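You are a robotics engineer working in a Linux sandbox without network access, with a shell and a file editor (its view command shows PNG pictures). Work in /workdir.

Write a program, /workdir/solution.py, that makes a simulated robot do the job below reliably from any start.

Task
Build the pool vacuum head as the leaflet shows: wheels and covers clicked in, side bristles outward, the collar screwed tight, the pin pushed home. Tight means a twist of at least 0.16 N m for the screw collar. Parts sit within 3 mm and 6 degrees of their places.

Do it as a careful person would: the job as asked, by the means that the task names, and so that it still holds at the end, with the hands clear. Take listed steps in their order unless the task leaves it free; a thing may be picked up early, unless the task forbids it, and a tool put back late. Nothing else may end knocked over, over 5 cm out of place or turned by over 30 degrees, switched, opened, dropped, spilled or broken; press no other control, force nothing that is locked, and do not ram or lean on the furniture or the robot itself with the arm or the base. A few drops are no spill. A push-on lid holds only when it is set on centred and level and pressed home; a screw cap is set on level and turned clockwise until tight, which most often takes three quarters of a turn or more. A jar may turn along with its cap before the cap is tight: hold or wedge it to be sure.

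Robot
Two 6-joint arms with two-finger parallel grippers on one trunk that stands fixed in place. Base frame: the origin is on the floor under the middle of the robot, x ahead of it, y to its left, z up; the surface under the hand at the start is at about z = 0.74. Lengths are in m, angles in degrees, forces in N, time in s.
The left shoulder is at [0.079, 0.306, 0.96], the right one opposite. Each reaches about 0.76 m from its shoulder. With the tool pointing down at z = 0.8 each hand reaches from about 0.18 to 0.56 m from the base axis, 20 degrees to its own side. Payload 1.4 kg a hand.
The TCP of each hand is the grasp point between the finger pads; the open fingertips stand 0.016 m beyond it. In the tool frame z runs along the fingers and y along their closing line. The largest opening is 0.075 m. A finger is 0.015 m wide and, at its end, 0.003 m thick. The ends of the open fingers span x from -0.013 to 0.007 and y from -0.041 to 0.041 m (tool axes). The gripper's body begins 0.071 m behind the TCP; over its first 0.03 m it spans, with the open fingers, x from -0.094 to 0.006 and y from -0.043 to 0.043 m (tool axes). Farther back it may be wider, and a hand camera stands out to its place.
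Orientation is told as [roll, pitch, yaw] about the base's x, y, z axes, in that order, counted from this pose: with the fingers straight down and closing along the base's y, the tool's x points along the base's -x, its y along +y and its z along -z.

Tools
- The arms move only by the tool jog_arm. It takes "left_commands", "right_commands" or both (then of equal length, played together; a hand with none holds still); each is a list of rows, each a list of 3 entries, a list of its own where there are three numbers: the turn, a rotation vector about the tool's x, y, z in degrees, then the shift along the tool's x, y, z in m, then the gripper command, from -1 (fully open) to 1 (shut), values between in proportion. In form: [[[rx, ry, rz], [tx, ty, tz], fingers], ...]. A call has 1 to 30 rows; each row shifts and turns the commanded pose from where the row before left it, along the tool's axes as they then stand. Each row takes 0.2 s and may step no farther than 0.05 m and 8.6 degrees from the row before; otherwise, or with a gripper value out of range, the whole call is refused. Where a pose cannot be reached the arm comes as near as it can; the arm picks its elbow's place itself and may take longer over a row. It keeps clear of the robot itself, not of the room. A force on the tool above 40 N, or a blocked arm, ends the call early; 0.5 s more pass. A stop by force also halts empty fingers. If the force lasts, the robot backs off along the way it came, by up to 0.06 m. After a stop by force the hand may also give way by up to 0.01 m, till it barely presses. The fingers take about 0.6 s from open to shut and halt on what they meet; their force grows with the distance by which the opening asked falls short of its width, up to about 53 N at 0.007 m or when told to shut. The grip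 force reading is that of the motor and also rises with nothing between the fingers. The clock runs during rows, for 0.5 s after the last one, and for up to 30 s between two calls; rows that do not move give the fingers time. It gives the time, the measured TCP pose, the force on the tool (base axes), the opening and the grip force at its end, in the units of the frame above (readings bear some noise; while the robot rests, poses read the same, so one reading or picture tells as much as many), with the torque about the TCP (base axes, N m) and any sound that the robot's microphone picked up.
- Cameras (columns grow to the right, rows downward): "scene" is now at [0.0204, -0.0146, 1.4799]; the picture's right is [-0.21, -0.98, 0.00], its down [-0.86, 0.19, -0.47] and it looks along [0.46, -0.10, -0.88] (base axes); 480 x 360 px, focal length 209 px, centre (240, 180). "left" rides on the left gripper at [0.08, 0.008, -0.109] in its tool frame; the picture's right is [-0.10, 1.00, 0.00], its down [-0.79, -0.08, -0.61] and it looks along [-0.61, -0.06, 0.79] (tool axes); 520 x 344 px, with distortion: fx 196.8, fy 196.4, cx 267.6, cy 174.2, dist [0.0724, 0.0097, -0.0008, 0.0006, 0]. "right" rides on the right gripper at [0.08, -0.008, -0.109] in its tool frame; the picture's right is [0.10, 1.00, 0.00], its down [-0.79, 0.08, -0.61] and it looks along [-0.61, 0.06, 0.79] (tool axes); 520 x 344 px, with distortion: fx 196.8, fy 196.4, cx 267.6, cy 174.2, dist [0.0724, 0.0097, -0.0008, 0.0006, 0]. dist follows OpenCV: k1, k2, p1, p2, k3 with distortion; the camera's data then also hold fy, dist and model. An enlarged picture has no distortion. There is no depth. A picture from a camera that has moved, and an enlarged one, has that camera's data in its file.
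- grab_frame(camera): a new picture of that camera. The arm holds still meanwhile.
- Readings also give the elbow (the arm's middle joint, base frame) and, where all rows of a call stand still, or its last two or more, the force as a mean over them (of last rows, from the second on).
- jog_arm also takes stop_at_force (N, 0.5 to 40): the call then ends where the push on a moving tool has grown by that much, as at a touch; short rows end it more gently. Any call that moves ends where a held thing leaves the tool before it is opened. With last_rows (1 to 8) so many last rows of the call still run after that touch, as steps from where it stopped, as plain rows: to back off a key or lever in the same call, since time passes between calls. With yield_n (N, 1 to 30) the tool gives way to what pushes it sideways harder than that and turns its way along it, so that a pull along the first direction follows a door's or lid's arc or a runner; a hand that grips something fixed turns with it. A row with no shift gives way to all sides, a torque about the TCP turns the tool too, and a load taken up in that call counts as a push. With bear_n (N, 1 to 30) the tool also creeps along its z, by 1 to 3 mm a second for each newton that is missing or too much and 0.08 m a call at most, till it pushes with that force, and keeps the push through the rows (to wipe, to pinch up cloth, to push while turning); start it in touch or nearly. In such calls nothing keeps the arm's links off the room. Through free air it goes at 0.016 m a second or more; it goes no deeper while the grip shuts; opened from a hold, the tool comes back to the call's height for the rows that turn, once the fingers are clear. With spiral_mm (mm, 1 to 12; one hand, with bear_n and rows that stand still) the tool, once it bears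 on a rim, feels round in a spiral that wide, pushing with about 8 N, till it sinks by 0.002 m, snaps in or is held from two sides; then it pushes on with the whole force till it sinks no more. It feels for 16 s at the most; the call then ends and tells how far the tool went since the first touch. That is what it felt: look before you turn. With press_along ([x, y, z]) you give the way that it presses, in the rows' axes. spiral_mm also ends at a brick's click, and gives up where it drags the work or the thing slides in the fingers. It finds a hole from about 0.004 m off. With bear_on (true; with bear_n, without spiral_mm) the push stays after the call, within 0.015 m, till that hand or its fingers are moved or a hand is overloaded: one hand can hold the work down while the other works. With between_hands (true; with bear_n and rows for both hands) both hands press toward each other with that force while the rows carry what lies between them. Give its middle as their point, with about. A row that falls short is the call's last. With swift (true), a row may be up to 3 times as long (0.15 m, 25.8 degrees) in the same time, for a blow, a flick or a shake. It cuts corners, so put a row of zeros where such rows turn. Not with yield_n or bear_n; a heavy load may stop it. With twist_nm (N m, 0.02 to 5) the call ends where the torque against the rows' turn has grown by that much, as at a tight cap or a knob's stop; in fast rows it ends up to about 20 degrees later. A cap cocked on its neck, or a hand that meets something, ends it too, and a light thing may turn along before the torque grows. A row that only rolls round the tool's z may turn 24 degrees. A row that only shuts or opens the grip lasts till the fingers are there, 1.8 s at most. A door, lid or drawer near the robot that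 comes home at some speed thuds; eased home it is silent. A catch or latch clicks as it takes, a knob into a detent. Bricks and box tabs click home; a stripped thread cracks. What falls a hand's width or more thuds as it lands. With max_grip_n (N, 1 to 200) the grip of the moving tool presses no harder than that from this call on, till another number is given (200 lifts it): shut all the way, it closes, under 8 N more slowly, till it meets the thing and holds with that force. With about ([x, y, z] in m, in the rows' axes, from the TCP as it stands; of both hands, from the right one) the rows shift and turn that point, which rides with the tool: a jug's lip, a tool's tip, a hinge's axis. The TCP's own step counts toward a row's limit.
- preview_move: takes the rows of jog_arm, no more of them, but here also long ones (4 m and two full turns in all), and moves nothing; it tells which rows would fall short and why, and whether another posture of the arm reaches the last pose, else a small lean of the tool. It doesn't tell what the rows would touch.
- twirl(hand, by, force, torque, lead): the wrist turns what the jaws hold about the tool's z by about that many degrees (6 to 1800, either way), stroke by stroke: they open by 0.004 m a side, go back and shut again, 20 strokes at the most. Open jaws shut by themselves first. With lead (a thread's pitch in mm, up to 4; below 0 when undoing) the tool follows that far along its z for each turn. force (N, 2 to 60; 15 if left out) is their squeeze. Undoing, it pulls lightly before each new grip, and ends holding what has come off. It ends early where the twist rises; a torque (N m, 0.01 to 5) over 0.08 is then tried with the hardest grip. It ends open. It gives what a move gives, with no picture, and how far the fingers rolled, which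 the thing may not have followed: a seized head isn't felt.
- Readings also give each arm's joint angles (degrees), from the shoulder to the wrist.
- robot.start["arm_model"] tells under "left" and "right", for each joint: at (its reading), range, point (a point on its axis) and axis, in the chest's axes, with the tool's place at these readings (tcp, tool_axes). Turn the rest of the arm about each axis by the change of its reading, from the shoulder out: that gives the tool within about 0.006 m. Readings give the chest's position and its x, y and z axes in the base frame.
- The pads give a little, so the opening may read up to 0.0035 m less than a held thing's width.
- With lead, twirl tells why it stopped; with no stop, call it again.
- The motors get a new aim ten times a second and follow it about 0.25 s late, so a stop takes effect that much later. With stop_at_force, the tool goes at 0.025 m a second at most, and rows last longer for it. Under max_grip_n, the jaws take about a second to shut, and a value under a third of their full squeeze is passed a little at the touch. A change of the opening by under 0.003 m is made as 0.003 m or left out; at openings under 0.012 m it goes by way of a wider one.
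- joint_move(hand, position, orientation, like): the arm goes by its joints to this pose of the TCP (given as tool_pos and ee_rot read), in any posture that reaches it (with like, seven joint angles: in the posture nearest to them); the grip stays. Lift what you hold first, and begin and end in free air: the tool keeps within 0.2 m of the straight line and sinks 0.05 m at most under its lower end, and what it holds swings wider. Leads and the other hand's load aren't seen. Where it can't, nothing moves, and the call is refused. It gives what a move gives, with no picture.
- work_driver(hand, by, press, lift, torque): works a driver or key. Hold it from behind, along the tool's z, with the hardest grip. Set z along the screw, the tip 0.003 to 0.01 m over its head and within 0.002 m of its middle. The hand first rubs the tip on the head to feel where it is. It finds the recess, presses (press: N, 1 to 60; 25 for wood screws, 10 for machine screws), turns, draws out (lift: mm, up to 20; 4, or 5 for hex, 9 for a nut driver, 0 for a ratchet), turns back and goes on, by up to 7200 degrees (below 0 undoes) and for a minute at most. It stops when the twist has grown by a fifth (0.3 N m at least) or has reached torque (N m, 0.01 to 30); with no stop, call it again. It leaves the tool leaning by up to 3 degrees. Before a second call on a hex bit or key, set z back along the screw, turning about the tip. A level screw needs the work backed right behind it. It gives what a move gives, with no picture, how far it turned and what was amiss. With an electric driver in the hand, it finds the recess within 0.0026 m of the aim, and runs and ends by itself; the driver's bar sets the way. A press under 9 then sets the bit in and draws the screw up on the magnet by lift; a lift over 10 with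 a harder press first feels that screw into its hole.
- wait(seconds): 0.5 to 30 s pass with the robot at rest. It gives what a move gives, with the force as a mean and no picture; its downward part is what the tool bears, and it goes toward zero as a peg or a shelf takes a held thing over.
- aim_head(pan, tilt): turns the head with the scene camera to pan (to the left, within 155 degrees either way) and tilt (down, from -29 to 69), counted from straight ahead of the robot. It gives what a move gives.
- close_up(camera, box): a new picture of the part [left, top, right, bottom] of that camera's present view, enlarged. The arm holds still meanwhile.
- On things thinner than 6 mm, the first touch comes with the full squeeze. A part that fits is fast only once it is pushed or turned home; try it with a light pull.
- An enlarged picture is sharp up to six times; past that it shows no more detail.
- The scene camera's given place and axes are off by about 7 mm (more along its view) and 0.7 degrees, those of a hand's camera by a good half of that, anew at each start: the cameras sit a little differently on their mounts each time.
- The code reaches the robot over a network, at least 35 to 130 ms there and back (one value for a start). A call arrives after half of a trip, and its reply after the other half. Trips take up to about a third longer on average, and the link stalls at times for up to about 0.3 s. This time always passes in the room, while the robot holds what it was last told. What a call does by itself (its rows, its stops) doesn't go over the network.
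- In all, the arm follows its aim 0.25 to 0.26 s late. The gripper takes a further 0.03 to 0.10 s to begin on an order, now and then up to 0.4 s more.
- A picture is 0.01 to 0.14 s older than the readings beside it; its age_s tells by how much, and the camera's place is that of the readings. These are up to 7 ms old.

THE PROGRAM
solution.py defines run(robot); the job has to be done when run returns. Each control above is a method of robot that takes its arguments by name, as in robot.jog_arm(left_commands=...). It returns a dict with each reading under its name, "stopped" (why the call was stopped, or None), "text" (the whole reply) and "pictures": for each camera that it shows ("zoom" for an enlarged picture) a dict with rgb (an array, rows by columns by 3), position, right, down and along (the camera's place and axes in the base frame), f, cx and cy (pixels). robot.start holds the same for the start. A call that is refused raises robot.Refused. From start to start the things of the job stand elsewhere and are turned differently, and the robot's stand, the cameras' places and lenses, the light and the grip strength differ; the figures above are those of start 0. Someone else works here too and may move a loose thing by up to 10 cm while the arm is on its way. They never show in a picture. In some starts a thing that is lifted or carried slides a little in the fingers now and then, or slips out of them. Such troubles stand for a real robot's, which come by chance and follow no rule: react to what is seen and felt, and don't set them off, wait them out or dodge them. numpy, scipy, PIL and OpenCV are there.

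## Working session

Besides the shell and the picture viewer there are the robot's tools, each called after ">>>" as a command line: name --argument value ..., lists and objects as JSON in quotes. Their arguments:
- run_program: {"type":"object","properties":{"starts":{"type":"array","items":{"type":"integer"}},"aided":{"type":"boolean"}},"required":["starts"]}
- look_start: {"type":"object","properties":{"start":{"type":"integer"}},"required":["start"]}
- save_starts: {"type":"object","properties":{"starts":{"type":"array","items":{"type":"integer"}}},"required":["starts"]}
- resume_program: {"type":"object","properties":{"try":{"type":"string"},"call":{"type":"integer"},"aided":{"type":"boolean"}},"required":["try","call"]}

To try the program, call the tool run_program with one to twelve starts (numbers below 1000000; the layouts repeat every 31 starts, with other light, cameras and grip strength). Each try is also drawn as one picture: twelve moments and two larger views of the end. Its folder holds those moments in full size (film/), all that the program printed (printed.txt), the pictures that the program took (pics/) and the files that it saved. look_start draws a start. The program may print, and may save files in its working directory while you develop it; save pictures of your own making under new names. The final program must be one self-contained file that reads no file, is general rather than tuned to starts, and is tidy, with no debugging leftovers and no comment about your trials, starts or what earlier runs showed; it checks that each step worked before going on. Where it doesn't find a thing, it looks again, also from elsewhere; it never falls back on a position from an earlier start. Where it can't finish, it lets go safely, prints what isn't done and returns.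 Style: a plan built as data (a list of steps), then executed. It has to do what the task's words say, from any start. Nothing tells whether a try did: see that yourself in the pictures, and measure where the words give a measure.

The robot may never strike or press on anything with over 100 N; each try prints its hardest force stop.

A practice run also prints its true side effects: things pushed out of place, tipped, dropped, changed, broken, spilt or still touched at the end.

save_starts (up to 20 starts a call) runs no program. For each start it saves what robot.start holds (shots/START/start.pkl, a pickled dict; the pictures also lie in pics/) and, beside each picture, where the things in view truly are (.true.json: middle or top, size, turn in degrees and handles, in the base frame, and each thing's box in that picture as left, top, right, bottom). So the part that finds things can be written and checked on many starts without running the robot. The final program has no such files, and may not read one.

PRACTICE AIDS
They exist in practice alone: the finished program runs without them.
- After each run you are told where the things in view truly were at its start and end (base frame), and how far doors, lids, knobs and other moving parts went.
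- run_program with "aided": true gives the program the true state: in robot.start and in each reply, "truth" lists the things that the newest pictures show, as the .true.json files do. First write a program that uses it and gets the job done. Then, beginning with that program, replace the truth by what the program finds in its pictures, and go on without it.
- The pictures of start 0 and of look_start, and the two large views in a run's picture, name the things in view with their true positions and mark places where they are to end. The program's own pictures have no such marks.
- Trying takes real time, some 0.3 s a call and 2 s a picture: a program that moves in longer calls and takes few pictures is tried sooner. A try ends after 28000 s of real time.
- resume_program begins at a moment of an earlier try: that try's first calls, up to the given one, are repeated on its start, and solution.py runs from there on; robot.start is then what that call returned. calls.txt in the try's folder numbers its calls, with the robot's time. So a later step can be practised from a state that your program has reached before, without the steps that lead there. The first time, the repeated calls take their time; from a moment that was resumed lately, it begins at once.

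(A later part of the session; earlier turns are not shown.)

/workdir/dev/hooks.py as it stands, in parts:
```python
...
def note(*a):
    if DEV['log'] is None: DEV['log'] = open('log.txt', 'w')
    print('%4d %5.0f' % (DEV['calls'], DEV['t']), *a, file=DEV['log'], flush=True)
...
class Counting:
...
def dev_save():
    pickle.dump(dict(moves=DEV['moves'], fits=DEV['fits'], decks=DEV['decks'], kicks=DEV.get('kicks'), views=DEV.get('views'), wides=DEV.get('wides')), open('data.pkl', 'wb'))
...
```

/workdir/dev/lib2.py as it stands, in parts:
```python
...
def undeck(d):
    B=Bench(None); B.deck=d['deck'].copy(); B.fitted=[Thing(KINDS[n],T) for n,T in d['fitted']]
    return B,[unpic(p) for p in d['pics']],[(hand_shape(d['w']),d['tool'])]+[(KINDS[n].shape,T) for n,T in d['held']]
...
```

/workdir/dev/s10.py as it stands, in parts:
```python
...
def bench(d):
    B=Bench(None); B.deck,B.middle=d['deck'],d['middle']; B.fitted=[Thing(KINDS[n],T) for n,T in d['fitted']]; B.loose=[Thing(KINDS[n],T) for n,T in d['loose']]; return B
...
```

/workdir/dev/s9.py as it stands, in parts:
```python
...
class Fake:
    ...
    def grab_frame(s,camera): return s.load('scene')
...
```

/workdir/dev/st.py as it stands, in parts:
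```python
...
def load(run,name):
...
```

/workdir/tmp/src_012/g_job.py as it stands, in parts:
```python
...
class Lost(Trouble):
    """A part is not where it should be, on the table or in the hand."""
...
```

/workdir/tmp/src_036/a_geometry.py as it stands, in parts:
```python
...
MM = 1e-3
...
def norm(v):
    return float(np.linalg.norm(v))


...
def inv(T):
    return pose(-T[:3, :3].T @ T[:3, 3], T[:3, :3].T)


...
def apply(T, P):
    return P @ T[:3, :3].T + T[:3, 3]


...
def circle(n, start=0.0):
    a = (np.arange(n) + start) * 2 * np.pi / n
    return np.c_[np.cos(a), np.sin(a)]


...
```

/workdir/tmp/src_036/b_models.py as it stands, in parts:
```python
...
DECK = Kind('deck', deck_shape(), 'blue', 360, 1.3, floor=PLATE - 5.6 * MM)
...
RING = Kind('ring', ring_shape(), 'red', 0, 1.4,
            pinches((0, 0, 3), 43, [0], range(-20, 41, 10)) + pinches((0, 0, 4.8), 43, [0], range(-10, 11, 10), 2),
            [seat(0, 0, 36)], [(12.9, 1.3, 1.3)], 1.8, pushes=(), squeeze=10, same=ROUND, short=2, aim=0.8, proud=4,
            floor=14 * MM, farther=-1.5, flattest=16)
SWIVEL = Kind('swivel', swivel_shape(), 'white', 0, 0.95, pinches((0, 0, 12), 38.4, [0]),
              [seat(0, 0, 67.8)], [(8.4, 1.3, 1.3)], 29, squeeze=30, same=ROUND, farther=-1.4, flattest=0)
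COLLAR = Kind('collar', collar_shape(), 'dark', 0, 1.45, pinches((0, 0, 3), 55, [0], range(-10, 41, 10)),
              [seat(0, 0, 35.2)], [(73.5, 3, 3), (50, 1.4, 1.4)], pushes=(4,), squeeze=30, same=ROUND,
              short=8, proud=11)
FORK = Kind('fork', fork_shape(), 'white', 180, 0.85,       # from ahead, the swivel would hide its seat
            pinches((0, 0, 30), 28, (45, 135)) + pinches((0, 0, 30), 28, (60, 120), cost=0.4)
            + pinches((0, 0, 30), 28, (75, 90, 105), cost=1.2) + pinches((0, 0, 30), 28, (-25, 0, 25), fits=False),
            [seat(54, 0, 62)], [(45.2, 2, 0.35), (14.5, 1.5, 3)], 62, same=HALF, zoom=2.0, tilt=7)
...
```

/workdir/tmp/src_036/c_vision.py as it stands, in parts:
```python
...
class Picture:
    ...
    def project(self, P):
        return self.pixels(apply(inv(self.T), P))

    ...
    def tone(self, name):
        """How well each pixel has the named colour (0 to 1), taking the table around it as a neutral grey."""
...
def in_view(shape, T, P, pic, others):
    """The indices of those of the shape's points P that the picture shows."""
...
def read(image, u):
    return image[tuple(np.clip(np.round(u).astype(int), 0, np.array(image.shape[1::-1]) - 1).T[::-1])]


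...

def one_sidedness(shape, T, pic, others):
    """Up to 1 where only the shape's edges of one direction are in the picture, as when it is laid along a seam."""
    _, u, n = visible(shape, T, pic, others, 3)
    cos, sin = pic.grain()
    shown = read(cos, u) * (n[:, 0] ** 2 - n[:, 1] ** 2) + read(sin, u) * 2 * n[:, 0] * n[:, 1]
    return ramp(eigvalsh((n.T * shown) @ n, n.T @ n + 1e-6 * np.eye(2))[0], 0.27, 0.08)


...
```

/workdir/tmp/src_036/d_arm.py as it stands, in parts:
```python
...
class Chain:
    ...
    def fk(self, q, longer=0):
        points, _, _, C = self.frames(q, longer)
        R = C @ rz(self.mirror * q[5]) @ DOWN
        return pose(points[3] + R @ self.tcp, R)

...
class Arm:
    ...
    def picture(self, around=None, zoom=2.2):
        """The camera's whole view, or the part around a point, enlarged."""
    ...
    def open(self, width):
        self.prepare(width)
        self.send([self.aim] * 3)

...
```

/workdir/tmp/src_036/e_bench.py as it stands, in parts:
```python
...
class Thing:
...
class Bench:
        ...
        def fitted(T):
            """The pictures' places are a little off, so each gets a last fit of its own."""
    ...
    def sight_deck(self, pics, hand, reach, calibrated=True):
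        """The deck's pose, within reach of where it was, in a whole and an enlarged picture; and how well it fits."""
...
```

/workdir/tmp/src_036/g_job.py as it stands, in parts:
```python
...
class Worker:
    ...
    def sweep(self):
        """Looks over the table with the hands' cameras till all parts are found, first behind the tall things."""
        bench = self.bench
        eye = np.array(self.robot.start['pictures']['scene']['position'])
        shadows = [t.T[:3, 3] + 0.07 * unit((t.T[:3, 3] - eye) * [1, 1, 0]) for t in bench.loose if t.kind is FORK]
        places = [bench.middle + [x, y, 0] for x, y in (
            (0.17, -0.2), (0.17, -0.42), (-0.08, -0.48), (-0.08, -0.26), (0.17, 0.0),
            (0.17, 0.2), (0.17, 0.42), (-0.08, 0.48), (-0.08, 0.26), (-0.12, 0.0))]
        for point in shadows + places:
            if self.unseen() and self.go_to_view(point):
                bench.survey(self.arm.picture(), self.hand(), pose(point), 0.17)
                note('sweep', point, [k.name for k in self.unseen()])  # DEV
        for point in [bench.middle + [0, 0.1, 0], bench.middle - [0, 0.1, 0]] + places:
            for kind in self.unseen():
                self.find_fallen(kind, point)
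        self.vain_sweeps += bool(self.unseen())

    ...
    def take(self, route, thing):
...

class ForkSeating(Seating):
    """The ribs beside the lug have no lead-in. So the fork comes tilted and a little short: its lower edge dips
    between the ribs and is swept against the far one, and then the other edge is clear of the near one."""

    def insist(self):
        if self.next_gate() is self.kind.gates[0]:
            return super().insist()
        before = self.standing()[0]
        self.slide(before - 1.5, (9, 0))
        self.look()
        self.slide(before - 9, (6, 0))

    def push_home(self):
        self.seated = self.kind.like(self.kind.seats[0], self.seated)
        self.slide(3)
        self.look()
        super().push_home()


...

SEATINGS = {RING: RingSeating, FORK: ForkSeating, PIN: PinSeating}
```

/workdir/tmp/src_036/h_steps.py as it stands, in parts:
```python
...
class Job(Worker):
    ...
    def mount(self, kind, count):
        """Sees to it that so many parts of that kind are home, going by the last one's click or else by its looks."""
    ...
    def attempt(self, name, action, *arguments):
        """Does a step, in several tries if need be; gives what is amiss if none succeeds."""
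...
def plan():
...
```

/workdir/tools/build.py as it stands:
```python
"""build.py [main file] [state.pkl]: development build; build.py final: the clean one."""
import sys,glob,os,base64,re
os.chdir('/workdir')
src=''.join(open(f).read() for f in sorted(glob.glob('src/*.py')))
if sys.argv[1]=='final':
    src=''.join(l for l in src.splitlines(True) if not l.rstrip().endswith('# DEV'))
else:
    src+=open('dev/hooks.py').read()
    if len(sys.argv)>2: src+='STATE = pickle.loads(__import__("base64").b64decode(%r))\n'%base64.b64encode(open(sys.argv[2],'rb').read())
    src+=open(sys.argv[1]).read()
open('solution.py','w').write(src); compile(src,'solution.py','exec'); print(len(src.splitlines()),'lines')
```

```bash
cd /workdir; cat dev/hooks.py; ls -t dev | head -20; ls runs/032_start*/ | head -30; ls -d runs/032* runs/030* runs/028* runs/027* | tr '\n' ' '; f=$(ls -t dev/*.py | head -3); for x in $f; do echo "== $x"; head -50 $x; done
```

```text
import pickle, time, traceback, os
np.set_printoptions(precision=1, suppress=True, linewidth=220)
DEV = dict(moves=[], fits=[], decks=[], t=0, n=0, keys=set(), log=None, calls=0)
def note(*a):
    if DEV['log'] is None: DEV['log'] = open('log.txt', 'w')
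    print('%4d %5.0f' % (DEV['calls'], DEV['t']), *a, file=DEV['log'], flush=True)
def dev_reply(arm, r):
    DEV['t'] = r['time']
    new = set(r) - DEV['keys']; DEV['keys'] |= set(r)
    if new and len(new) < 6: note('KEYS', {k: str(r[k])[:150] for k in new})
    if r.get('stopped'): note('STOPPED', r['stopped'], '|', r['text'][:300].replace('\n', ' '))
def dev_move(arm, path, way, peak):
    DEV['moves'].append(dict(t=DEV['t'], side=arm.side, q0=path[0], goal=path[-1], q=arm.q, aim=peak, way=way, load=arm.load))
def dev_kick(arm, turns, start): DEV.setdefault('kicks', []).append(dict(t=DEV['t'], side=arm.side, turns=turns, got=arm.q - start, q=start, st=arm.friction.sticking.copy(), load=arm.load))
def dev_pic(pic): return dict(jpg=cv2.imencode('.jpg', pic.rgb, [1, 95])[1], f=pic.f, c=pic.centre, cam=pic.T, d=pic.distance)
def dev_deck(bench, pics, hand, reach):
    w = DEV['w']; K = {id(k.shape): k.name for k in PARTS}
    DEV['decks'].append(dict(n=DEV['n'] + 1, t=DEV['t'], pics=[dev_pic(p) for p in pics], tool=hand[0][1], w=w.arm.opening, held=[(K[id(s)], T) for s, T in hand[1:]], reach=reach, deck=bench.deck, side=w.arm.side,
                             fitted=[(t.kind.name, t.T) for t in bench.fitted], q=w.arm.q, strain=w.arm.strain, mount=w.arm.mount, load=w.arm.load))
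def dev_fit(stage, name, q, T, pic=None, shape=None, others=(), extra=None):
    if pic is None: return
    DEV['n'] += 1; os.makedirs('ov', exist_ok=True); im = pic.rgb.copy()
    for p in visible(shape, T, pic, others, 6)[1]: cv2.circle(im, tuple(np.round(p * 16).astype(int)), 8, (255, 0, 0), -1, cv2.LINE_AA, 4)
    cv2.putText(im, '%d %s %s %s' % (DEV['n'], stage, name, np.round(q, 2).tolist()), (3, 14), 0, .5, (0, 255, 0), 1)
    cv2.imwrite('ov/%03d_%s_%s.jpg' % (DEV['n'], stage, name), im[..., ::-1])
    if stage != 'deck': note('   fit', DEV['n'], stage, name, np.round(q, 2).tolist(), T[:3, 3] * 1e3)
    if stage in ('inspect', 'held', 'seated'):
        DEV['fits'].append(dict(n=DEV['n'], stage=stage, name=name, q=q, T=T, jpg=cv2.imencode('.jpg', pic.rgb, [1, 93])[1], f=pic.f, c=pic.centre, cam=pic.T, tool=others[0][1], w=DEV['w'].arm.opening, deck=DEV['w'].bench.deck, extra=extra))
class Counting:
    def __init__(s, robot): s.r = robot; s.start = robot.start; s.Refused = robot.Refused
    def __getattr__(s, k):
        def f(**kw):
            DEV['calls'] += 1
            return getattr(s.r, k)(**kw)
        return f
def dev_state(w, name, step):
    S = dict(calls=DEV['calls'], step=step, arms=[{k: getattr(a, k) for k in ('aim', 'q', 'mount', 'fingers', 'load', 'opening', 'strain')} | dict(cal=a.calibration.values, views=a.calibration.views, fr=(a.friction.terms, a.friction.spread)) for a in w.arms],
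             arm=w.arm and w.arm.side, deck=w.bench.deck, middle=w.bench.middle, loose=[(t.kind.name, t.T) for t in w.bench.loose], fitted=[(t.kind.name, t.T) for t in w.bench.fitted],
             start={k: v for k, v in DEV['start'].items() if k not in ('pictures', 'text', 'truth')} | dict(pictures={k: dict(v, rgb=v['rgb'].shape) for k, v in DEV['start']['pictures'].items()}))
    os.makedirs('state', exist_ok=True); pickle.dump(S, open('state/%s.pkl' % name, 'wb')); note('STATE', name)
def dev_restore(robot, S):
    now = robot.start; st = S['start']; robot.start = DEV['start'] = dict(st, pictures={k: dict(v, rgb=np.zeros(v['rgb'], np.uint8)) for k, v in st['pictures'].items()})
    w = DEV['w'] = Job(robot); K = {k.name: k for k in PARTS + [TRAY, STAND]}
    for a, s in zip(w.arms, S['arms']):
        for k in ('aim', 'q', 'mount', 'fingers', 'load', 'opening', 'strain'): setattr(a, k, s[k])
        a.sent = a.chain.fk(a.aim); a.calibration.use(s['cal']); a.calibration.views = s['views']; a.friction.terms, a.friction.spread = s['fr']
        if a.side == S['arm']: w.arm = a
    b = w.bench; b.deck, b.middle = S['deck'], S['middle']; b.loose = [Thing(K[n], T) for n, T in S['loose']]; b.fitted = [Thing(K[n], T) for n, T in S['fitted']]
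    DEV['calls'] = S['calls']; w.step = S['step']
    return w
def dev_save():
    pickle.dump(dict(moves=DEV['moves'], fits=DEV['fits'], decks=DEV['decks'], kicks=DEV.get('kicks'), views=DEV.get('views'), wides=DEV.get('wides')), open('data.pkl', 'wb'))
def dev_claim(tag):
    for k in range(99):
        try: os.close(os.open('/tmp/claim_%s_%d' % (tag, k), os.O_CREAT | os.O_EXCL)); return k
        except FileExistsError: pass
def dev_run(robot, only=range(99), state=None, go_on=False):
    robot = Counting(robot); DEV['start'] = robot.start; t0 = time.time(); failed = []
    w = DEV['w'] = dev_restore(robot, state) if state else Job(robot)
    try:
        for i, (name, *step) in enumerate(plan()):
            if state and i <= state['step'] or i not in only or {18: 17, 20: 19}.get(i) in failed: continue
            note('STEP', i, name, 'real %.0f cpu %.0f' % (time.time() - t0, time.process_time()))
            trouble = w.attempt(name, *step)
            if trouble:
                print('FAILED', name, repr(trouble)); failed += [i] + [20] * (i == 19); w.give_up()
                if not go_on or i == 0: break
            dev_state(w, '%02d' % i, i); dev_save()
    except Exception as e:
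        note(traceback.format_exc()); print(repr(e))
    dev_save()
def dev_views(w, kind, T, views):
    b = w.bench
    DEV.setdefault('views', []).append(dict(t=DEV['t'], name=kind.name, T=T, views=[[dev_pic(p) for p in v] for v in views], deck=b.deck, middle=b.middle, truth=DEV.get('truth'),
        fitted=[(t.kind.name, t.T) for t in b.fitted], loose=[(t.kind.name, t.T) for t in b.loose]))
_suspects = Bench.suspects
def suspects(b, kind, pic, hand, around):
    DEV.setdefault('wides', []).append(dict(t=DEV['t'], name=kind.name, pic=dev_pic(pic), tool=hand[0][1], w=DEV['w'].arm.opening, deck=b.deck, middle=b.middle, truth=DEV.get('truth'),
        fitted=[(t.kind.name, t.T) for t in b.fitted], loose=[(t.kind.name, t.T) for t in b.loose]))
    return _suspects(b, kind, pic, hand, around)
Bench.suspects = suspects
y1.py
lib2.py
mock.py
hooks.py
st.py
mockd.py
x25.py
t2.py
t1.py
x24.py
s10.py
s9.py
s8.py
s7.py
s6.py
s5.py
s4.py
s3.py
s2.py
x22.py
runs/032_start248/:
calls.txt
film
film.png
pics
printed.txt
solution.py

runs/032_start249/:
calls.txt
film
film.png
pics
printed.txt
solution.py

runs/032_start251/:
calls.txt
film
film.png
pics
printed.txt
solution.py

runs/032_start253/:
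calls.txt
film
film.png
pics
printed.txt
runs/027_start186 runs/027_start187 runs/027_start189 runs/027_start190 runs/027_start191 runs/027_start194 runs/027_start196 runs/027_start198 runs/027_start200 runs/027_start202 runs/027_start204 runs/027_start205 runs/028_start191 runs/028_start20 runs/028_start21 runs/028_start22 runs/028_start23 runs/028_start24 runs/028_start25 runs/028_start26 runs/028_start27 runs/028_start28 runs/028_start29 runs/028_start30 runs/030_start219 runs/030_start221 runs/030_start224 runs/030_start226 runs/030_start227 runs/030_start233 runs/030_start234 runs/030_start236 runs/030_start238 runs/030_start240 runs/030_start242 runs/030_start246 runs/032_start248 runs/032_start249 runs/032_start251 runs/032_start253 runs/032_start254 runs/032_start256 runs/032_start259 runs/032_start260 runs/032_start261 runs/032_start262 runs/032_start263 runs/032_start266 == dev/y1.py
def run(robot):
    robot = Counting(robot); now = robot.start
    robot.start = DEV['start'] = dict(STATE, pictures={k: dict(v, rgb=np.zeros(v['rgb'], np.uint8)) for k, v in STATE['pictures'].items()})
    w = DEV['w'] = Job(robot)
    for a in w.arms:
        a.take(now); a.aim, a.sent = a.q, a.chain.fk(a.q)
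    w.bench.fitted = [Thing(k, S) for k in (WHEEL, WEIGHT) for S in k.seats] + [Thing(COVER, COVER.seats[i]) for i in (0, 2, 3)]
    steps = plan()
    for i in (0, 12):
        note('STEP', steps[i][0]); print(steps[i][0], w.attempt(*steps[i])); dev_state(w, '%02d' % i, i); dev_save()
    print(w.clicked()); w.park(); w.robot.grab_frame(camera='scene')
== dev/lib2.py
import os,pickle,glob,sys,time
_d=os.path.dirname(os.path.abspath(__file__))
for _f in sorted(glob.glob(os.path.join(_d,'../src/*.py'))): exec(compile(open(_f).read(),_f,'exec'))
exec(open(os.path.join(_d,'draw.py')).read())
def dev_reply(*a): pass
dev_views=dev_kick=dev_move=dev_fit=dev_deck=note=dev_reply
np.set_printoptions(precision=2,suppress=True,linewidth=200)
def mosaic0(D):
    t=D['tiles']; w=D['wide']; out=[]
    for k,z in enumerate(t):
        x,y=k%4*120,100+k//4*90; a=w['rgb'][y:y+90,x:x+120].astype(np.float32); b=cv2.resize(z['rgb'],(120,90),interpolation=cv2.INTER_AREA).astype(np.float32)
        out.append(np.clip(z['rgb']*np.median((a+5)/(b+5),(0,1)),0,255).astype(np.uint8))
    return dict(t[0],rgb=np.vstack([np.hstack(out[:4]),np.hstack(out[4:])]))
KINDS={k.name:k for k in PARTS+[TRAY,STAND]}
def unpic(p):
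    return Picture(dict(rgb=cv2.imdecode(p['jpg'],1),f=p['f'],cx=p['c'][0]+.5,cy=p['c'][1]+.5),p['cam'],p.get('d',.2))
def undeck(d):
    B=Bench(None); B.deck=d['deck'].copy(); B.fitted=[Thing(KINDS[n],T) for n,T in d['fitted']]
    return B,[unpic(p) for p in d['pics']],[(hand_shape(d['w']),d['tool'])]+[(KINDS[n].shape,T) for n,T in d['held']]
def over(pic,shape,T,others,txt='',col=(255,0,0),im=None):
    im=pic.rgb.copy() if im is None else im
    for p in visible(shape,T,pic,others,5)[1]: cv2.circle(im,tuple(np.round(p*16).astype(int)),8,col,-1,cv2.LINE_AA,4)
    cv2.putText(im,txt,(3,14),0,.5,(0,255,0),1); return im
def sheet(ims,cols,f='/workdir/tmp/m.png'):
    ims=list(ims)+[np.zeros_like(ims[0])]*(-len(ims)%cols)
    cv2.imwrite(f,np.vstack([np.hstack(ims[i:i+cols]) for i in range(0,len(ims),cols)])[...,::-1])
U=np.repeat([MM,DEG],3)
def angle(R): return turn_between(R,np.eye(3))
== dev/mock.py
"""mock.py layouts...: runs the whole plan on an ideal robot with the vision patched out."""
from lib2 import *
import lib2, traceback
V=os.environ.get('V')
class Mock:
    class Refused(Exception): pass
    def __init__(s,st):
        s.start=pickle.load(open(f'../shots/{st%31}/start.pkl','rb')); s.r={k:v for k,v in s.start.items() if k!='pictures'}; s.r['stopped']=None; s.calls=0; s.t=0
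        s.cmd={d:pose(s.r[d+'_tool_pos'],Rotation.from_euler('xyz',s.r[d+'_ee_rot'],degrees=True).as_matrix()@DOWN) for d in ('left','right')}; s.q={}; s.turned=0
    def out(s,d):
        a=s.w.arms[d=='right']; c=a.chain.ik(s.cmd[d])-a.sag(a.q); q=s.q.get(d,c); b=a.friction.lead(np.ones(6),a.chain.levers(q))-a.friction.lead(np.zeros(6),a.chain.levers(q))
        s.q[d]=q=np.clip(q,c-abs(b),c+abs(b)); T=a.chain.fk(q)
        s.r[d+'_tool_pos']=T[:3,3]; s.r[d+'_ee_rot']=Rotation.from_matrix(T[:3,:3]@DOWN).as_euler('xyz',degrees=True)
    def jog_arm(s,left_commands=None,right_commands=None,**o):
        s.calls+=1; r={}
        for d,rows in (('left',left_commands),('right',right_commands)):
            for t,sh,f in rows or ():
                assert norm(t)<=8.6 and norm(sh)<=.05 and abs(f)<=1 and len(rows)<=30
                s.cmd[d]=s.cmd[d]@pose(sh,rot(np.array(t)*DEG)); s.out(d); s.t+=.2
                s.r[d+'_gripper_width']=(1-f)/2*WIDEST if f<1 else s.width
                if 'twist_nm' in o:
                    s.turned+=abs(t[2])
                    if s.turned>300: return dict(s.r,stopped='twist')
        s.t+=.6
        return dict(s.r)
    def joint_move(s,hand,position,orientation,like):
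        s.cmd[hand]=pose(position,Rotation.from_euler('xyz',orientation,degrees=True).as_matrix()@DOWN); s.out(hand); return dict(s.r)
    def close_up(s,camera,box): return dict(pictures=dict(zoom=dict(rgb=np.full((86,130,3),128,np.uint8),f=50,cx=65,cy=43)))
    def wait(s,seconds): return dict(s.r)
lib2.measure=lambda shape,T,*a,**k:(T,.6)
Bench.inspect=lambda *a,**k:True
Bench.sight_deck=Bench.glimpse_deck=lambda s,*a,**k:(s.deck,.5)
Worker.find_fingers=lambda s:True
Calibration.learn=lambda s,*a:s.views.append(a)
Friction.learn=lambda *a:None
_pick=Route.pick; _take=Worker.take; _press=Arm.press; _over=Bench.overview
def pick(s,*a):
    r=_pick(s,*a); R.width=r[2].width; return r
Route.pick=pick
def press(s,force,at,*a,**k):
    aim=s.aim; _press(s,force*.02,at,*a)
    if norm(force)>(30 if len(R.w.bench.fitted)%3==0 else 15): s.sounds+='snap'
Arm.press=press
def nudge(s,turns): s.follow(s.q+turns,moving=turns!=0)
Arm.nudge=nudge
Arm.resists=lambda s,w:True
_sf=Worker.sight_fitted
PINS=[]
Worker.sight_fitted=lambda s,p:(_sf(s,p),shifted(p.T,[0,-PINS.pop(0)*MM,0]) if p.kind is PIN and PINS else p.T)[1]
RELAYS=[]
```

```bash
cd /workdir && sed -n '1,206p' src/d_arm.py | grep -n "class Arm" -A75; grep -n "def swivel_shape" -B22 -A26 src/b_models.py; grep -n "def deck_shape" -A42 src/b_models.py; d=$(ls -d runs/032* | head -1); grep -n -i "collar" $d/printed.txt | head -20
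```

```text
180:class Arm:
181-    def __init__(self, robot, side):
182-        self.robot, self.side = robot, side
183-        self.chain = Chain(robot.start['arm_model'][side], np.array(robot.start['chest position']))
184-        self.calibration, self.friction = Calibration(self.chain), Friction()
185-        self.lens = robot.start['pictures'][side]
186-        self.sounds, self.fingers, self.load = '', -1.0, 0.0
187-        self.q, self.strain = np.zeros(6), 0.0          # strain: at which side of its play the turntable is
188-        self.take(robot.start)
189-        self.aim, self.sent = self.q, self.chain.fk(self.q)
190-        self.mount = inv(self.chain.fk(self.q)) @ given_pose(self.lens)
191-
192-    def take(self, reply):
193-        position, turn, self.opening = (reply[f'{self.side}_{key}'] for key in ('tool_pos', 'ee_rot', 'gripper_width'))
194-        q = self.chain.ik(pose(position, Rotation.from_euler('xyz', turn, degrees=True).as_matrix() @ DOWN))
195-        self.q, self.strain, self.reply = q, np.clip(self.strain + (q - self.q)[0] / PLAY, -1, 1), reply
196-        self.listen(reply)
197-        dev_reply(self, reply)  # DEV
198-
199-    def listen(self, reply):
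200-        self.sounds += str(reply.get('heard') or '')
201-        if reply.get('heard'): note('HEARD', reply['heard'])  # DEV
202-
203-    @property
204-    def T(self):
205-        return self.calibration.pose(self.q, self.strain)
206-
74-def weight_shape():
75-    s = block_shape(14.8, 26.8, 8.45)
76-    for c in SIGNS:
77-        s.path([(4.8 * c, -10, 8.45), (4.8 * c, 10, 8.45)])
78-    return s
79-
80-
81-def brush_shape():
82-    s = block_shape(28.5, 8.33, 11.84)
83-    s.box((-25.55, 25.55), (8.33, 21.2), (-8.5, 1.5))
84-    s.loop(oblong(0, 0, 22.3, 2.3, -11.84))
85-    return s
86-
87-
88-def ring_shape():
89-    s = Shape()
90-    s.drum(21.5, -1.8, 1.8, bore=16.93)
91-    for c in SIGNS:
92-        s.rim(16.93, 1.8 * c)
93-    return s
94-
95-
96:def swivel_shape():
97-    s = Shape()
98-    s.drum(21.3, -29, -27)
99-    s.drum(19.2, -27, 27, rims=(0,))
100-    s.prism(circle(16) * 18.3, 'z', 27, 29, False)
101-    s.rim(18.3, 29)
102-    s.rim(15.9, 29)
103-    return s
104-
105-
106-def collar_shape():
107-    s = Shape()
108-    s.drum(27.5, -11.9, 11.9)
109-    s.rim(19.9, 11.9)
110-    return s
111-
112-
113-def fork_shape():
114-    s = Shape()
115-    s.drum(14, -8.5, 62)
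116-    s.rim(11.3, 62)
117-    s.box((-10.8, 10.8), (-12.3, 12.3), (-16.7, -8.5))
118-    for c in SIGNS:
119-        s.box((-10.8, 10.8), (6.5 * c, 12.3 * c), (-62, -16.7))
120-        s.rim(4.35, 12.3 * c, 'y', (-27.7, 0))
121-    return s
122-
30:def deck_shape():
31-    s = plate_shape()
32-    s.loop(oblong(0, 0, 75, 180, -5.6))
33-    for a, b in CORNERS:
34-        x, slot, frame = 36 * a, 134 * b, 77 * b
35-        for c in SIGNS:
36-            wall(s, 'x', slot + 17.2 * c, c, (x - 8.05, x + 8.05), 4.25, 10.6, 1.6)
37-            for d in SIGNS:
38-                wall(s, 'y', x + 3.8 * d, d, (slot + 8.9 * c, slot + 17.4 * c), 4.25, 10.6, 1.6)
39-            wall(s, 'x', frame + 27.4 * c, c, (x - 18.7, x + 18.7), 3.3, 5, 1.3)
40-            wall(s, 'y', x + 15.4 * c, c, (frame - 27.4, frame + 27.4), 3.3, 5, 1.3)
41-    for c in SIGNS:
42-        s.box((-22, 22), (169 * c - 1.95, 169 * c + 1.95), (0, 17.2))
43-        s.box((54 + 11.67 * c, 54 + 14.17 * c), (-12.3, 12.3), (0, 15.6))
44-        s.rim(4.4, 5.9 * c, 'y', (34.2, 54))
45-    s.box((43.2, 64.8), (-5.9, 5.9), (0, 43.85))
46-    s.box((48.4, 59.6), (18.7, 22.25), (0, 39.65))
47-    s.drum(21.85, 0, 16, rims=(0,))
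48-    s.drum(22.1, 16, 29.7, rims=(1,))
49-    s.drum(21.85, 29.7, 32.6, rims=(1,))
50-    s.drum(16.45, 32.6, 45.5)
51-    s.prism(circle(16) * 15.3, 'z', 45.5, 47.1, False)
52-    s.rim(15.3, 47.1)
53-    s.rim(13.3, 47.1)
54-    return s
55-
56-
57-def wheel_shape():
58-    s = Shape()
59-    s.drum(20, -5.85, 5.85, 'y')
60-    s.prism(circle(16) * 18.8, 'y', -7.06, 7.06, False)
61-    s.drum(3.5, -17.4, 17.4, 'y')
62-    for c in SIGNS:
63-        s.rim(15.9, 7.06 * c, 'y')
64-        s.rim(18.8, 7.06 * c, 'y')
65-    return s
66-
67-
68-def block_shape(x, y, z):
69-    s = Shape()
70-    s.box((-x, x), (-y, y), (-z, z))
71-    return s
72-
```

```bash
cd /workdir && ls runs/*/data.pkl | wc -l; grep -n "^def circle" -A4 src/*.py; grep -n "BRUSH_ROWS" -A3 src/b_models.py
python - <<'E'
import re
p='src/c_vision.py'; s=open(p).read()
s=s.replace('''def one_sidedness(''','''def bareness(deck, pic, others):
    """How blue the picture is at the lip of the deck's neck, where the wall of a seated swivel would hide it."""
    lip, eye = np.c_[circle(36) * 14.3, np.full(36, 47.2)] * MM, apply(inv(deck), pic.T[:3, 3])
    at_mouth = lip + (eye - lip) * 50 * MM / (eye - lip)[:, 2:]
    lip = lip[np.linalg.norm(at_mouth[:, :2], axis=1) > 22 * MM]
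    seen = lip[in_view(DECK.shape, deck, lip, pic, others)]
    return read(pic.tone('blue'), pic.project(apply(deck, seen))).mean() if len(seen) >= 8 else 0.0


def one_sidedness(''',1)
open(p,'w').write(s)
E
cat > dev/z1.py <<'E'
from lib2 import *
part=int(sys.argv[1]); out=[]
for f in sorted(glob.glob('../runs/0[123]*/data.pkl'))[::-1][part::2]:
    try: D=pickle.load(open(f,'rb'))['decks']
    except Exception as e: continue
    for name in ('collar','ring'):
        ds=[d for d in D if d.get('held') and d['held'][0][0]==name and d['reach']>0.0119 and d['reach']<0.0121][:2]
        for d in ds:
            if name=='collar' and 'swivel' not in [n for n,_ in d['fitted']]: continue
            B,pics,hand=undeck(d)
            T,q=B.sight_deck(pics,hand,d['reach'])
            lip=np.c_[circle(36) * 14.3, np.full(36, 47.2)] * MM
            n=len(in_view(DECK.shape,T,lip,pics[0],hand))
            print(f.split('/')[2],name,'q %.2f'%q,'n',n,'bare %.2f'%bareness(T,pics[0],hand),flush=True)
E
cd dev && (OMP_NUM_THREADS=1 timeout 100 python z1.py 0 > ../tmp/z0.txt 2>&1 & OMP_NUM_THREADS=1 timeout 100 python z1.py 1 > ../tmp/z1.txt 2>&1; wait); cat ../tmp/z0.txt ../tmp/z1.txt | grep collar | awk '{printf "%s/%s ", $6,$8}'; echo; cat ../tmp/z0.txt ../tmp/z1.txt | grep ring | awk '{printf "%s/%s ", $6,$8}'; echo; tail -n 3 ../tmp/z0.txt
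```

```text
102
src/a_geometry.py:97:def circle(n, start=0.0):
src/a_geometry.py-98-    a = (np.arange(n) + start) * 2 * np.pi / n
src/a_geometry.py-99-    return np.c_[np.cos(a), np.sin(a)]
src/a_geometry.py-100-
src/a_geometry.py-101-
280:BRUSH_ROWS = [(grid(np.linspace(-23, 23, 29), [y], [z]) * MM, y > 9) for y, z in (     # and whether they are bristly
281-    (12, 1.5), (17, 1.5), (21.2, -0.8), (21.2, -6.2), (12, -8.5), (17, -8.5), (-8.33, -7), (-8.33, -1), (-3, 11.84))]
282-ROUND, HALF = spins('z', range(0, 360, 15)), spins('z', (0, 180))
283-FLIPS = HALF + spins('x', [180]) + spins('y', [180])
36/0.00 19/0.00 21/0.00 36/0.00 3/0.00 36/0.00 19/0.00 36/0.00 36/0.00 36/0.00 18/0.00 9/0.00 36/0.00 20/0.00 18/0.00 36/0.00 36/0.00 5/0.00 36/0.00 20/0.00 20/0.00 34/0.00 36/0.00 18/0.00 36/0.00 36/0.00 36/0.00 27/0.00 36/0.00 36/0.00 36/0.00 36/0.00 36/0.00 18/0.00 19/0.00 36/0.00 19/0.00 20/0.00 19/0.00 36/0.00 36/0.00 36/0.00 7/0.00 36/0.00 36/0.00 19/0.00 17/0.00 10/0.00 20/0.00 0/0.00 
22/0.95 22/0.00 20/0.00 23/0.96 26/0.81 26/0.61 19/0.78 32/0.81 26/0.81 26/0.97 27/0.87 28/0.80 26/0.99 27/0.93 19/0.92 20/0.00 28/1.00 27/0.89 26/0.99 21/0.00 25/0.96 29/0.94 25/0.93 17/1.00 24/0.96 23/0.80 27/0.97 28/0.93 31/0.82 28/0.92 26/0.98 19/0.96 27/0.87 24/0.84 26/0.92 22/0.85 27/0.97 22/0.85 25/0.87 26/0.87 25/0.92 26/0.86 22/0.00 19/0.94 26/0.92 24/1.00 25/1.00 24/0.97 24/0.98 25/0.91 26/0.96 27/0.87 25/1.00 26/0.95 
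019_start66 ring q 0.50 n 29 bare 0.94
017_start32 collar q 0.45 n 20 bare 0.00
017_start32 ring q 0.46 n 25 bare 0.93
```

```bash
cd /workdir && grep -n "^class Lost\|^class Halted\|^class Trouble" -A1 src/*.py; python - <<'E'
p='src/g_job.py'; s=open(p).read()
s=s.replace('''class ForkSeating(Seating):''','''class CollarSeating(Seating):
    """The swivel stands loose on the neck till the collar is on, so it may be gone by the time that comes."""

    def look(self, reach=0.0):
        super().look(reach)
        if reach and bareness(self.bench.deck, self.arm.picture(), self.worker.hand()) > 0.5:
            self.bench.fitted = [t for t in self.bench.fitted if t.kind is not SWIVEL]
            raise Lost('the swivel is no longer on the neck')


class ForkSeating(Seating):''',1)
s=s.replace("SEATINGS = {RING: RingSeating, FORK","SEATINGS = {RING: RingSeating, COLLAR: CollarSeating, FORK",1)
open(p,'w').write(s)
p='src/h_steps.py'; s=open(p).read()
s=s.replace('''        bench = self.bench
        if sum(t.kind is kind for t in bench.fitted) < count:
''','''        bench = self.bench
        if kind is COLLAR and not any(t.kind is SWIVEL for t in bench.fitted):
            self.mount(SWIVEL, 1)
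        if sum(t.kind is kind for t in bench.fitted) < count:
''',1)
open(p,'w').write(s)
E
cat > dev/z2.py <<'E'
class Limited(Counting):
    def __getattr__(s, k):
        if DEV['calls'] > 520 or time.time() - DEV['t0'] > 33 * 60: raise SystemExit('test limit')
        return Counting.__getattr__(s, k)
def run(robot):
    DEV['t0'] = time.time(); robot = Limited(robot); now = robot.start
    robot.start = DEV['start'] = dict(STATE, pictures={k: dict(v, rgb=np.zeros(v['rgb'], np.uint8)) for k, v in STATE['pictures'].items()})
    w = DEV['w'] = Job(robot)
    for a in w.arms:
        a.take(now); a.aim, a.sent = a.q, a.chain.fk(a.q)
    steps = {s[0]: s for s in plan()}
    for name in ('find the parts and calibrate the arms', 'fit the ring', 'fit the collar', 'take the hands clear'):
        if name == 'fit the collar':
            w.bench.loose = [t for t in w.bench.loose if t.kind is not SWIVEL]; w.bench.fitted.append(Thing(SWIVEL, SWIVEL.seats[0]))
        note('STEP', name, 'real %.0f' % (time.time() - DEV['t0'])); print(name, w.attempt(*steps[name])); dev_save()
    print([t.kind.name for t in w.bench.fitted]); w.robot.grab_frame(camera='scene')
E
grep -n "def place" -A32 src/f_plan.py
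```

```text
src/d_arm.py:15:class Trouble(Exception):
src/d_arm.py-16-    """Something did not go as it should; the step may be tried again."""
--
src/d_arm.py:19:class Lost(Trouble):
src/d_arm.py-20-    """A thing is not where it should be, on the table or in the hand."""
--
src/d_arm.py:23:class Halted(Trouble):
src/d_arm.py-24-    """A move has ended short of its goal."""
43:def placed(poses, points):
44-    poses = poses.astype(np.float32)
45-    return points @ poses[..., :3, :3].swapaxes(-1, -2) + poses[..., None, :3, 3]
46-
47-
48-class Relief:
49-    """The height of whatever stands on the table, with a narrow, a middling and a wide margin around it."""
50-    CELL, CORNER = 2 * MM, np.float32([-0.4, -1.0])
51-
52-    def __init__(self, solids):
53-        top = np.full((1000, 700), TABLE, np.float32)
54-        for P in sorted((apply(T, c) for shape, T in solids for c in shape.corners), key=lambda P: P[:, 2].max()):
55-            hull = cv2.convexHull(np.round((P[:, :2] - self.CORNER) / self.CELL).astype(np.int32))
56-            cv2.fillConvexPoly(top, hull, float(max(TABLE, P[:, 2].max())))
57-        self.maps = [cv2.dilate(top, cv2.getStructuringElement(cv2.MORPH_ELLIPSE, (n, n))) for n in (3, 9, 19)]
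58-
59-    def gap(self, P, margin):
60-        """How high the lowest of the points P is over what is under it."""
61-        cell = np.clip((P[..., :2] - self.CORNER) / self.CELL + 0.5, 0, [699, 999]).astype(int)
62-        return (P[..., 2] - self.maps[margin][cell[..., 1], cell[..., 0]]).min(-1)
63-
64-
65-def reach_cost(arm, tools, shifts):
66-    """How awkward the tool poses are for the arm, also when so shifted; infinite where it can't take them."""
67-    leeway = np.min([arm.chain.leeway(arm.calibration.rough_joints(pose(d) @ tools)) for d in shifts], 0)
68-    lean = np.arccos(np.clip(-tools[..., 2, 2], -1, 1))
69-    guards = placed(tools, GUARDS[:, :3]) - arm.calibration.bias()
70-    room = (np.linalg.norm(np.maximum(guards[..., ::2] - STAND_EDGE, 0), axis=-1) - GUARDS[:, 3]).min(-1)
71-    cost = ((lean / (30 * DEG)) ** 2 + (np.maximum(0, 22 * DEG - leeway) / (14 * DEG)) ** 2
72-            + (np.maximum(0, 50 * MM - room) / (20 * MM)) ** 2)
73-    return np.where((leeway > 2 * DEG) & (lean < 58 * DEG) & (room > 12 * MM), cost, np.inf)
74-
75-
--
134:    def places(self, relief, R):
135-        """Free places on the table for a part that lies so; for one that is put aside, also far from there."""
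136-        places = grid(np.arange(0.24, 0.62, 0.012), np.arange(-0.6, 0.6, 0.012), [TABLE + MM])
137-        radius = np.linalg.norm(np.vstack(self.kind.shape.corners) @ R[:2].T, axis=1).max()
138-        ring = np.c_[np.r_[circle(12), circle(6) / 2] * radius, np.zeros(18)]
139-        free = self.bench.on_table(places, radius + 0.015) & (relief.gap(places[:, None] + ring, 2) > 0)
140-        if self.clear_of is None:
141-            free &= abs(places[:, 1]) < 0.42
142-        else:
143-            free &= np.linalg.norm(places - self.clear_of[:3, 3], axis=1) > 0.24
144-        if not free.any():
145-            return []
146-        places = places[free, :2]
147-        return places[spread(places, 28, np.linalg.norm(places - [0.3, 0], axis=1).argmin(), 0.04)]
148-
149-    def find_spots(self, thing):
150-        """Poses in which to set the part down, and what it costs to go on from each."""
151-        kind, relief = self.kind, Relief(self.bench.obstacles(thing))
152-        lies = [(kind.lying(rz(a * DEG) @ R, x, y, 0), self.RELAY + 4 * bool(i)) for i, R in enumerate(self.rests)
153-                for x, y in self.places(relief, R)[:28 if i < len(kind.rests) else 16]
154-                for a in range(0, max(1, 360 if i else kind.period), 30)]
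155-        if not lies:
156-            raise Trouble('there is no free place on the table')
157-        poses, tolls = (np.array(x) for x in zip(*lies))
158-        there = np.array([hold_costs(arm, poses, kind.same, self.holds, relief, self.LIFTS)[0] for arm in self.arms])
159-        onward = direct = np.array([self.to_seat(arm, self.holds, relief)[0] for arm in self.arms])
160-        for _ in range(4):
161-            rest = tolls + (there + onward[:, None]).min((0, 2))
162-            onward = np.minimum(direct, (there + rest[:, None]).min(1))
163-        if self.clear_of is not None:
164-            others = [t.T for t in self.bench.loose if t is not thing] + [self.bench.deck @ S for S in BRUSH.seats]
165-            rest = np.minimum(rest, 20) / 4 + [(0.25 / min(apart(T, other) for other in others)) ** 2 for T in poses]
166-            onward = (there + rest[:, None]).min(1)
--
205:    def place(self, arm, hold, afresh=False):
206-        """Where to take a part that is so held: the tool's pose there, and whether that is at the seat."""
207-        relief = Relief(self.bench.obstacles())
208-        (cost,), (tool,) = self.to_seat(arm, [hold], relief)
209-        if not np.isfinite(cost):
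210-            (cost,), (tool,) = self.to_seat(arm, [hold], relief, hover=False)
211-            cost += 3
212-        cost += 100 * afresh
213-        if cost > self.RELAY + 2 + 2 * self.relays:
214-            if not self.spots:
215-                self.find_spots(None)
216-            poses, rest, _ = self.spots
217-            costs, tools = hold_costs(arm, poses, self.kind.same, [hold], relief, self.LIFTS)
218-            costs = costs[:, 0] + np.minimum(rest, 50) + 2 * np.linalg.norm(poses[:, :2, 3] - arm.T[:2, 3], axis=1)
219-            if costs.min() < cost:
220-                self.relays += 1
221-                return tools[costs.argmin(), 0], False
222-        if np.isfinite(cost):
223-            return tool, True
224-        if self.rests is not self.kind.rests:
225-            raise Trouble('there is no place within reach for it')
226-        self.widen()
227-        return self.place(arm, hold, afresh)
228-
229-
230-def best_hold(arms, busy, poses, holds, relief, spans=(1,)):
231-    """The arm, and its tool's poses, with which to hold a part through a span of successive ones of these poses."""
232-    options = []
233-    for arm in arms:
234-        cost, tools = hold_costs(arm, poses, [np.eye(3)], holds, relief, (0 * UP, 0.025 * UP))
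235-        options += [(cost[i:i + span, j].max() + 0.7 * (arm is not busy) - span / 2, arm, tools[i:i + span, j])
236-                    for span in spans for i, j in np.ndindex(len(poses) - span + 1, len(holds))]
237-    cost, arm, tools = min(options, key=lambda o: o[0])
```

>>> save_starts --starts '[282]'

```text
shots/282: start.pkl, pics/000_scene.true.json, pics/000_right.true.json, pics/000_left.true.json
```

```bash
cd /workdir && python - <<'E'
import pickle
st=pickle.load(open('shots/282/start.pkl','rb'))
S={k:v for k,v in st.items() if k not in('pictures','text','truth')}|dict(pictures={k:dict(v,rgb=v['rgb'].shape) for k,v in st['pictures'].items()})
pickle.dump(S,open('tmp/st282.pkl','wb'))
E
python tools/build.py final && cp solution.py tmp/final_038.py && diff tmp/final_036.py tmp/final_038.py; python tools/build.py dev/z2.py tmp/st282.pkl
```

```text
2667 lines
842a843,851
> def bareness(deck, pic, others):
>     """How blue the picture is at the lip of the deck's neck, where the wall of a seated swivel would hide it."""
>     lip, eye = np.c_[circle(36) * 14.3, np.full(36, 47.2)] * MM, apply(inv(deck), pic.T[:3, 3])
>     at_mouth = lip + (eye - lip) * 50 * MM / (eye - lip)[:, 2:]
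>     lip = lip[np.linalg.norm(at_mouth[:, :2], axis=1) > 22 * MM]
>     seen = lip[in_view(DECK.shape, deck, lip, pic, others)]
>     return read(pic.tone('blue'), pic.project(apply(deck, seen))).mean() if len(seen) >= 8 else 0.0
> 
> 
2376a2386,2395
> class CollarSeating(Seating):
>     """The swivel stands loose on the neck till the collar is on, so it may be gone by the time that comes."""
> 
>     def look(self, reach=0.0):
>         super().look(reach)
>         if reach and bareness(self.bench.deck, self.arm.picture(), self.worker.hand()) > 0.5:
>             self.bench.fitted = [t for t in self.bench.fitted if t.kind is not SWIVEL]
>             raise Lost('the swivel is no longer on the neck')
> 
> 
2424c2443
< SEATINGS = {RING: RingSeating, FORK: ForkSeating, PIN: PinSeating}
---
> SEATINGS = {RING: RingSeating, COLLAR: CollarSeating, FORK: ForkSeating, PIN: PinSeating}
2478a2498,2499
>         if kind is COLLAR and not any(t.kind is SWIVEL for t in bench.fitted):
>             self.mount(SWIVEL, 1)
2814 lines
```

>>> resume_program --try "037_start282" --call 1

```text
start 282: the program ran to its end; ended at 483 s after 264 calls; force stops 0; side effects: none; picture: runs/040_start282/film.png
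truly, at the start (base frame, m): vacuum head deck middle [0.381, 0.035, 0.771], turned -90.0 degrees; ballast weight middle [0.612, 0.455, 0.748], turned -56.0 degrees; ballast weight middle [0.283, 0.392, 0.748], turned 46.0 degrees; ballast weight middle [0.587, 0.577, 0.748], turned 31.0 degrees; ballast weight middle [0.52, 0.521, 0.748], turned -13.0 degrees; side brush middle [0.426, -0.47, 0.752], turned 44.0 degrees; side brush middle [0.608, -0.202, 0.752], turned -143.0 degrees; slip ring middle [0.536, 0.155, 0.756], turned -90.0 degrees; hose swivel middle [0.577, 0.244, 0.769], turned -162.0 degrees; pole fork middle [0.535, -0.174, 0.802], turned -91.0 degrees; fork pin middle [0.414, -0.314, 0.748], turned 102.0 degrees; vacuum wheel middle [0.479, 0.245, 0.76], turned 33.0 degrees; weight cover middle [0.35, -0.263, 0.748], turned -122.0 degrees; vacuum wheel middle [0.357, 0.48, 0.76], turned 118.0 degrees; weight cover middle [0.297, -0.408, 0.748], turned -85.0 degrees; weight cover middle [0.464, -0.238, 0.748], turned -71.0 degrees
truly, at the end (base frame, m): vacuum head deck middle [0.378, 0.032, 0.771], turned -90.0 degrees; ballast weight middle [0.612, 0.455, 0.748], turned -56.0 degrees; ballast weight middle [0.283, 0.392, 0.748], turned 46.0 degrees; ballast weight middle [0.587, 0.577, 0.748], turned 31.0 degrees; ballast weight middle [0.52, 0.521, 0.748], turned -13.0 degrees; side brush middle [0.426, -0.47, 0.752], turned 44.0 degrees; side brush middle [0.608, -0.202, 0.752], turned -143.0 degrees; slip ring middle [0.378, 0.032, 0.792], turned -133.0 degrees; hose swivel middle [0.378, 0.032, 0.824], turned 122.0 degrees; pole fork middle [0.535, -0.174, 0.802], turned -91.0 degrees; fork pin middle [0.414, -0.314, 0.748], turned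 102.0 degrees; vacuum wheel middle [0.479, 0.245, 0.76], turned 33.0 degrees; weight cover middle [0.35, -0.263, 0.748], turned -122.0 degrees; vacuum wheel middle [0.357, 0.48, 0.76], turned 118.0 degrees; weight cover middle [0.297, -0.408, 0.748], turned -85.0 degrees; vacuum wheel middle [0.634, 0.344, 0.76], turned 45.0 degrees
find the parts and calibrate the arms None
fit the ring None
Trying to fit the collar: the swivel is no longer on the neck.
fit the collar None
take the hands clear None
['ring', 'swivel', 'collar']
```

```bash
cd /workdir && python tools/build.py final && cmp solution.py tmp/final_038.py && echo restored; grep -n "def resists" -A22 src/d_arm.py; cat runs/037_start276/printed.txt; awk '$1>=880 && $1<=1060 {printf "%s:%.0f:%s ", $1,$2,substr($4,1,3)}' runs/037_start276/calls.txt
```

```text
2667 lines
restored
324:    def resists(self, way):
325-        """Whether the last joint, turned that way, stays put under a twist of about 0.3 N m."""
326-        start, last = self.q, np.arange(6) == 5
327-        self.send([start + self.lead(way * last, start) + way * last * a * DEG for a in (0.9, 1.8, 2.6, 2.6, 2.6)])
328-        note('resists', (self.q - start) / DEG, np.round(self.reply[self.side + '_moment'], 2).tolist())  # DEV
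329-        return way * (self.q - start)[5] < 0.9 * DEG
330-
331-    def relax(self, rows=3):
332-        self.send(np.linspace(self.aim, self.q + self.lead(np.zeros(6), self.q), rows + 1)[1:])
333-
334-    def rise(self, height):
335-        self.line(shifted(self.T, UP * height), learn=False)
336-
337-    def prepare(self, width):
338-        """Has the fingers open that wide during the next move."""
339-        self.fingers = float(np.clip(1 - 2 * width / WIDEST, -1, 1))
340-
341-    def open(self, width):
342-        self.prepare(width)
343-        self.send([self.aim] * 3)
344-
345-    def shut(self, squeeze):
346-        self.fingers = 1.0
Trying to fit the wheel no. 2: the wheel is not where it was.
Trying to fit the cover no. 2: the cover is not where it was.
Trying to screw the collar tight: the deck is not where it was.
The vacuum head is built.
880:1548:jog 881:1548:clo 882:1552:jog 883:1552:clo 884:1554:jog 885:1555:jog 886:1556:jog 887:1559:jog 888:1559:clo 889:1559:clo 890:1561:joi 891:1563:jog 892:1567:jog 893:1569:jog 894:1570:clo 895:1570:clo 896:1572:jog 897:1572:clo 898:1574:jog 899:1575:clo 900:1577:jog 901:1586:jog 902:1590:jog 903:1591:jog 904:1592:jog 905:1599:jog 906:1599:clo 907:1599:clo 908:1601:jog 909:1603:jog 910:1613:jog 911:1616:jog 912:1618:jog 913:1619:jog 914:1626:jog 915:1626:clo 916:1626:clo 917:1629:jog 918:1638:jog 919:1641:jog 920:1642:jog 921:1644:jog 922:1651:jog 923:1651:clo 924:1651:clo 925:1653:jog 926:1655:jog 927:1664:jog 928:1667:jog 929:1668:jog 930:1670:jog 931:1676:jog 932:1677:clo 933:1677:clo 934:1680:jog 935:1689:jog 936:1692:jog 937:1693:jog 938:1694:jog 939:1701:jog 940:1701:clo 941:1701:clo 942:1704:jog 943:1706:jog 944:1707:joi 945:1708:jog 946:1710:jog 947:1712:jog 948:1712:jog 949:1714:jog 950:1716:jog 951:1716:clo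 952:1717:clo 953:1719:jog 954:1721:jog 955:1731:jog 956:1735:jog 957:1736:jog 958:1737:jog 959:1744:jog 960:1744:clo 961:1744:clo 962:1746:jog 963:1748:jog 964:1758:jog 965:1762:jog 966:1762:jog 967:1764:jog 968:1771:jog 969:1771:clo 970:1771:clo 971:1774:jog 972:1783:jog 973:1786:jog 974:1788:jog 975:1789:jog 976:1796:jog 977:1796:clo 978:1796:clo 979:1799:jog 980:1807:jog 981:1810:jog 982:1811:jog 983:1813:jog 984:1820:jog 985:1820:clo 986:1820:clo 987:1822:jog 988:1824:jog 989:1828:jog 990:1828:joi 991:1830:jog 992:1832:jog 993:1833:jog 994:1834:jog 995:1836:jog 996:1839:jog 997:1839:clo 998:1839:clo 999:1842:jog 1000:1852:jog 1001:1855:jog 1002:1856:jog 1003:1857:jog 1004:1864:jog 1005:1864:clo 1006:1864:clo 1007:1867:jog 1008:1877:jog 1009:1881:jog 1010:1882:jog 1011:1884:jog 1012:1890:jog 1013:1890:clo 1014:1890:clo 1015:1892:jog 1016:1895:jog 1017:1897:jog 1018:1903:jog 1019:1905:jog 1020:1906:aim 1021:1906:gra 1022:1906:clo 1023:1906:clo 1024:1907:clo 1025:1907:clo 1026:1907:clo 1027:1907:clo 1028:1907:clo 1029:1907:clo 1030:1914:joi 1031:1921:jog 1032:1923:jog 1033:1925:jog 1034:1926:clo 1035:1926:clo 1036:1928:jog 1037:1928:clo 1038:1930:jog 1039:1930:clo 1040:1933:jog 1041:1934:jog 1042:1935:joi 1043:1937:jog 1044:1938:jog 1045:1939:jog 1046:1941:jog 1047:1941:clo 1048:1941:clo 1049:1944:jog 1050:1946:joi 1051:1949:jog 1052:1952:jog 1053:1955:jog 1054:1955:clo 1055:1955:clo 1056:1958:jog 1057:1958:clo 1058:1961:jog 1059:1961:clo 1060:1962:jog 
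```

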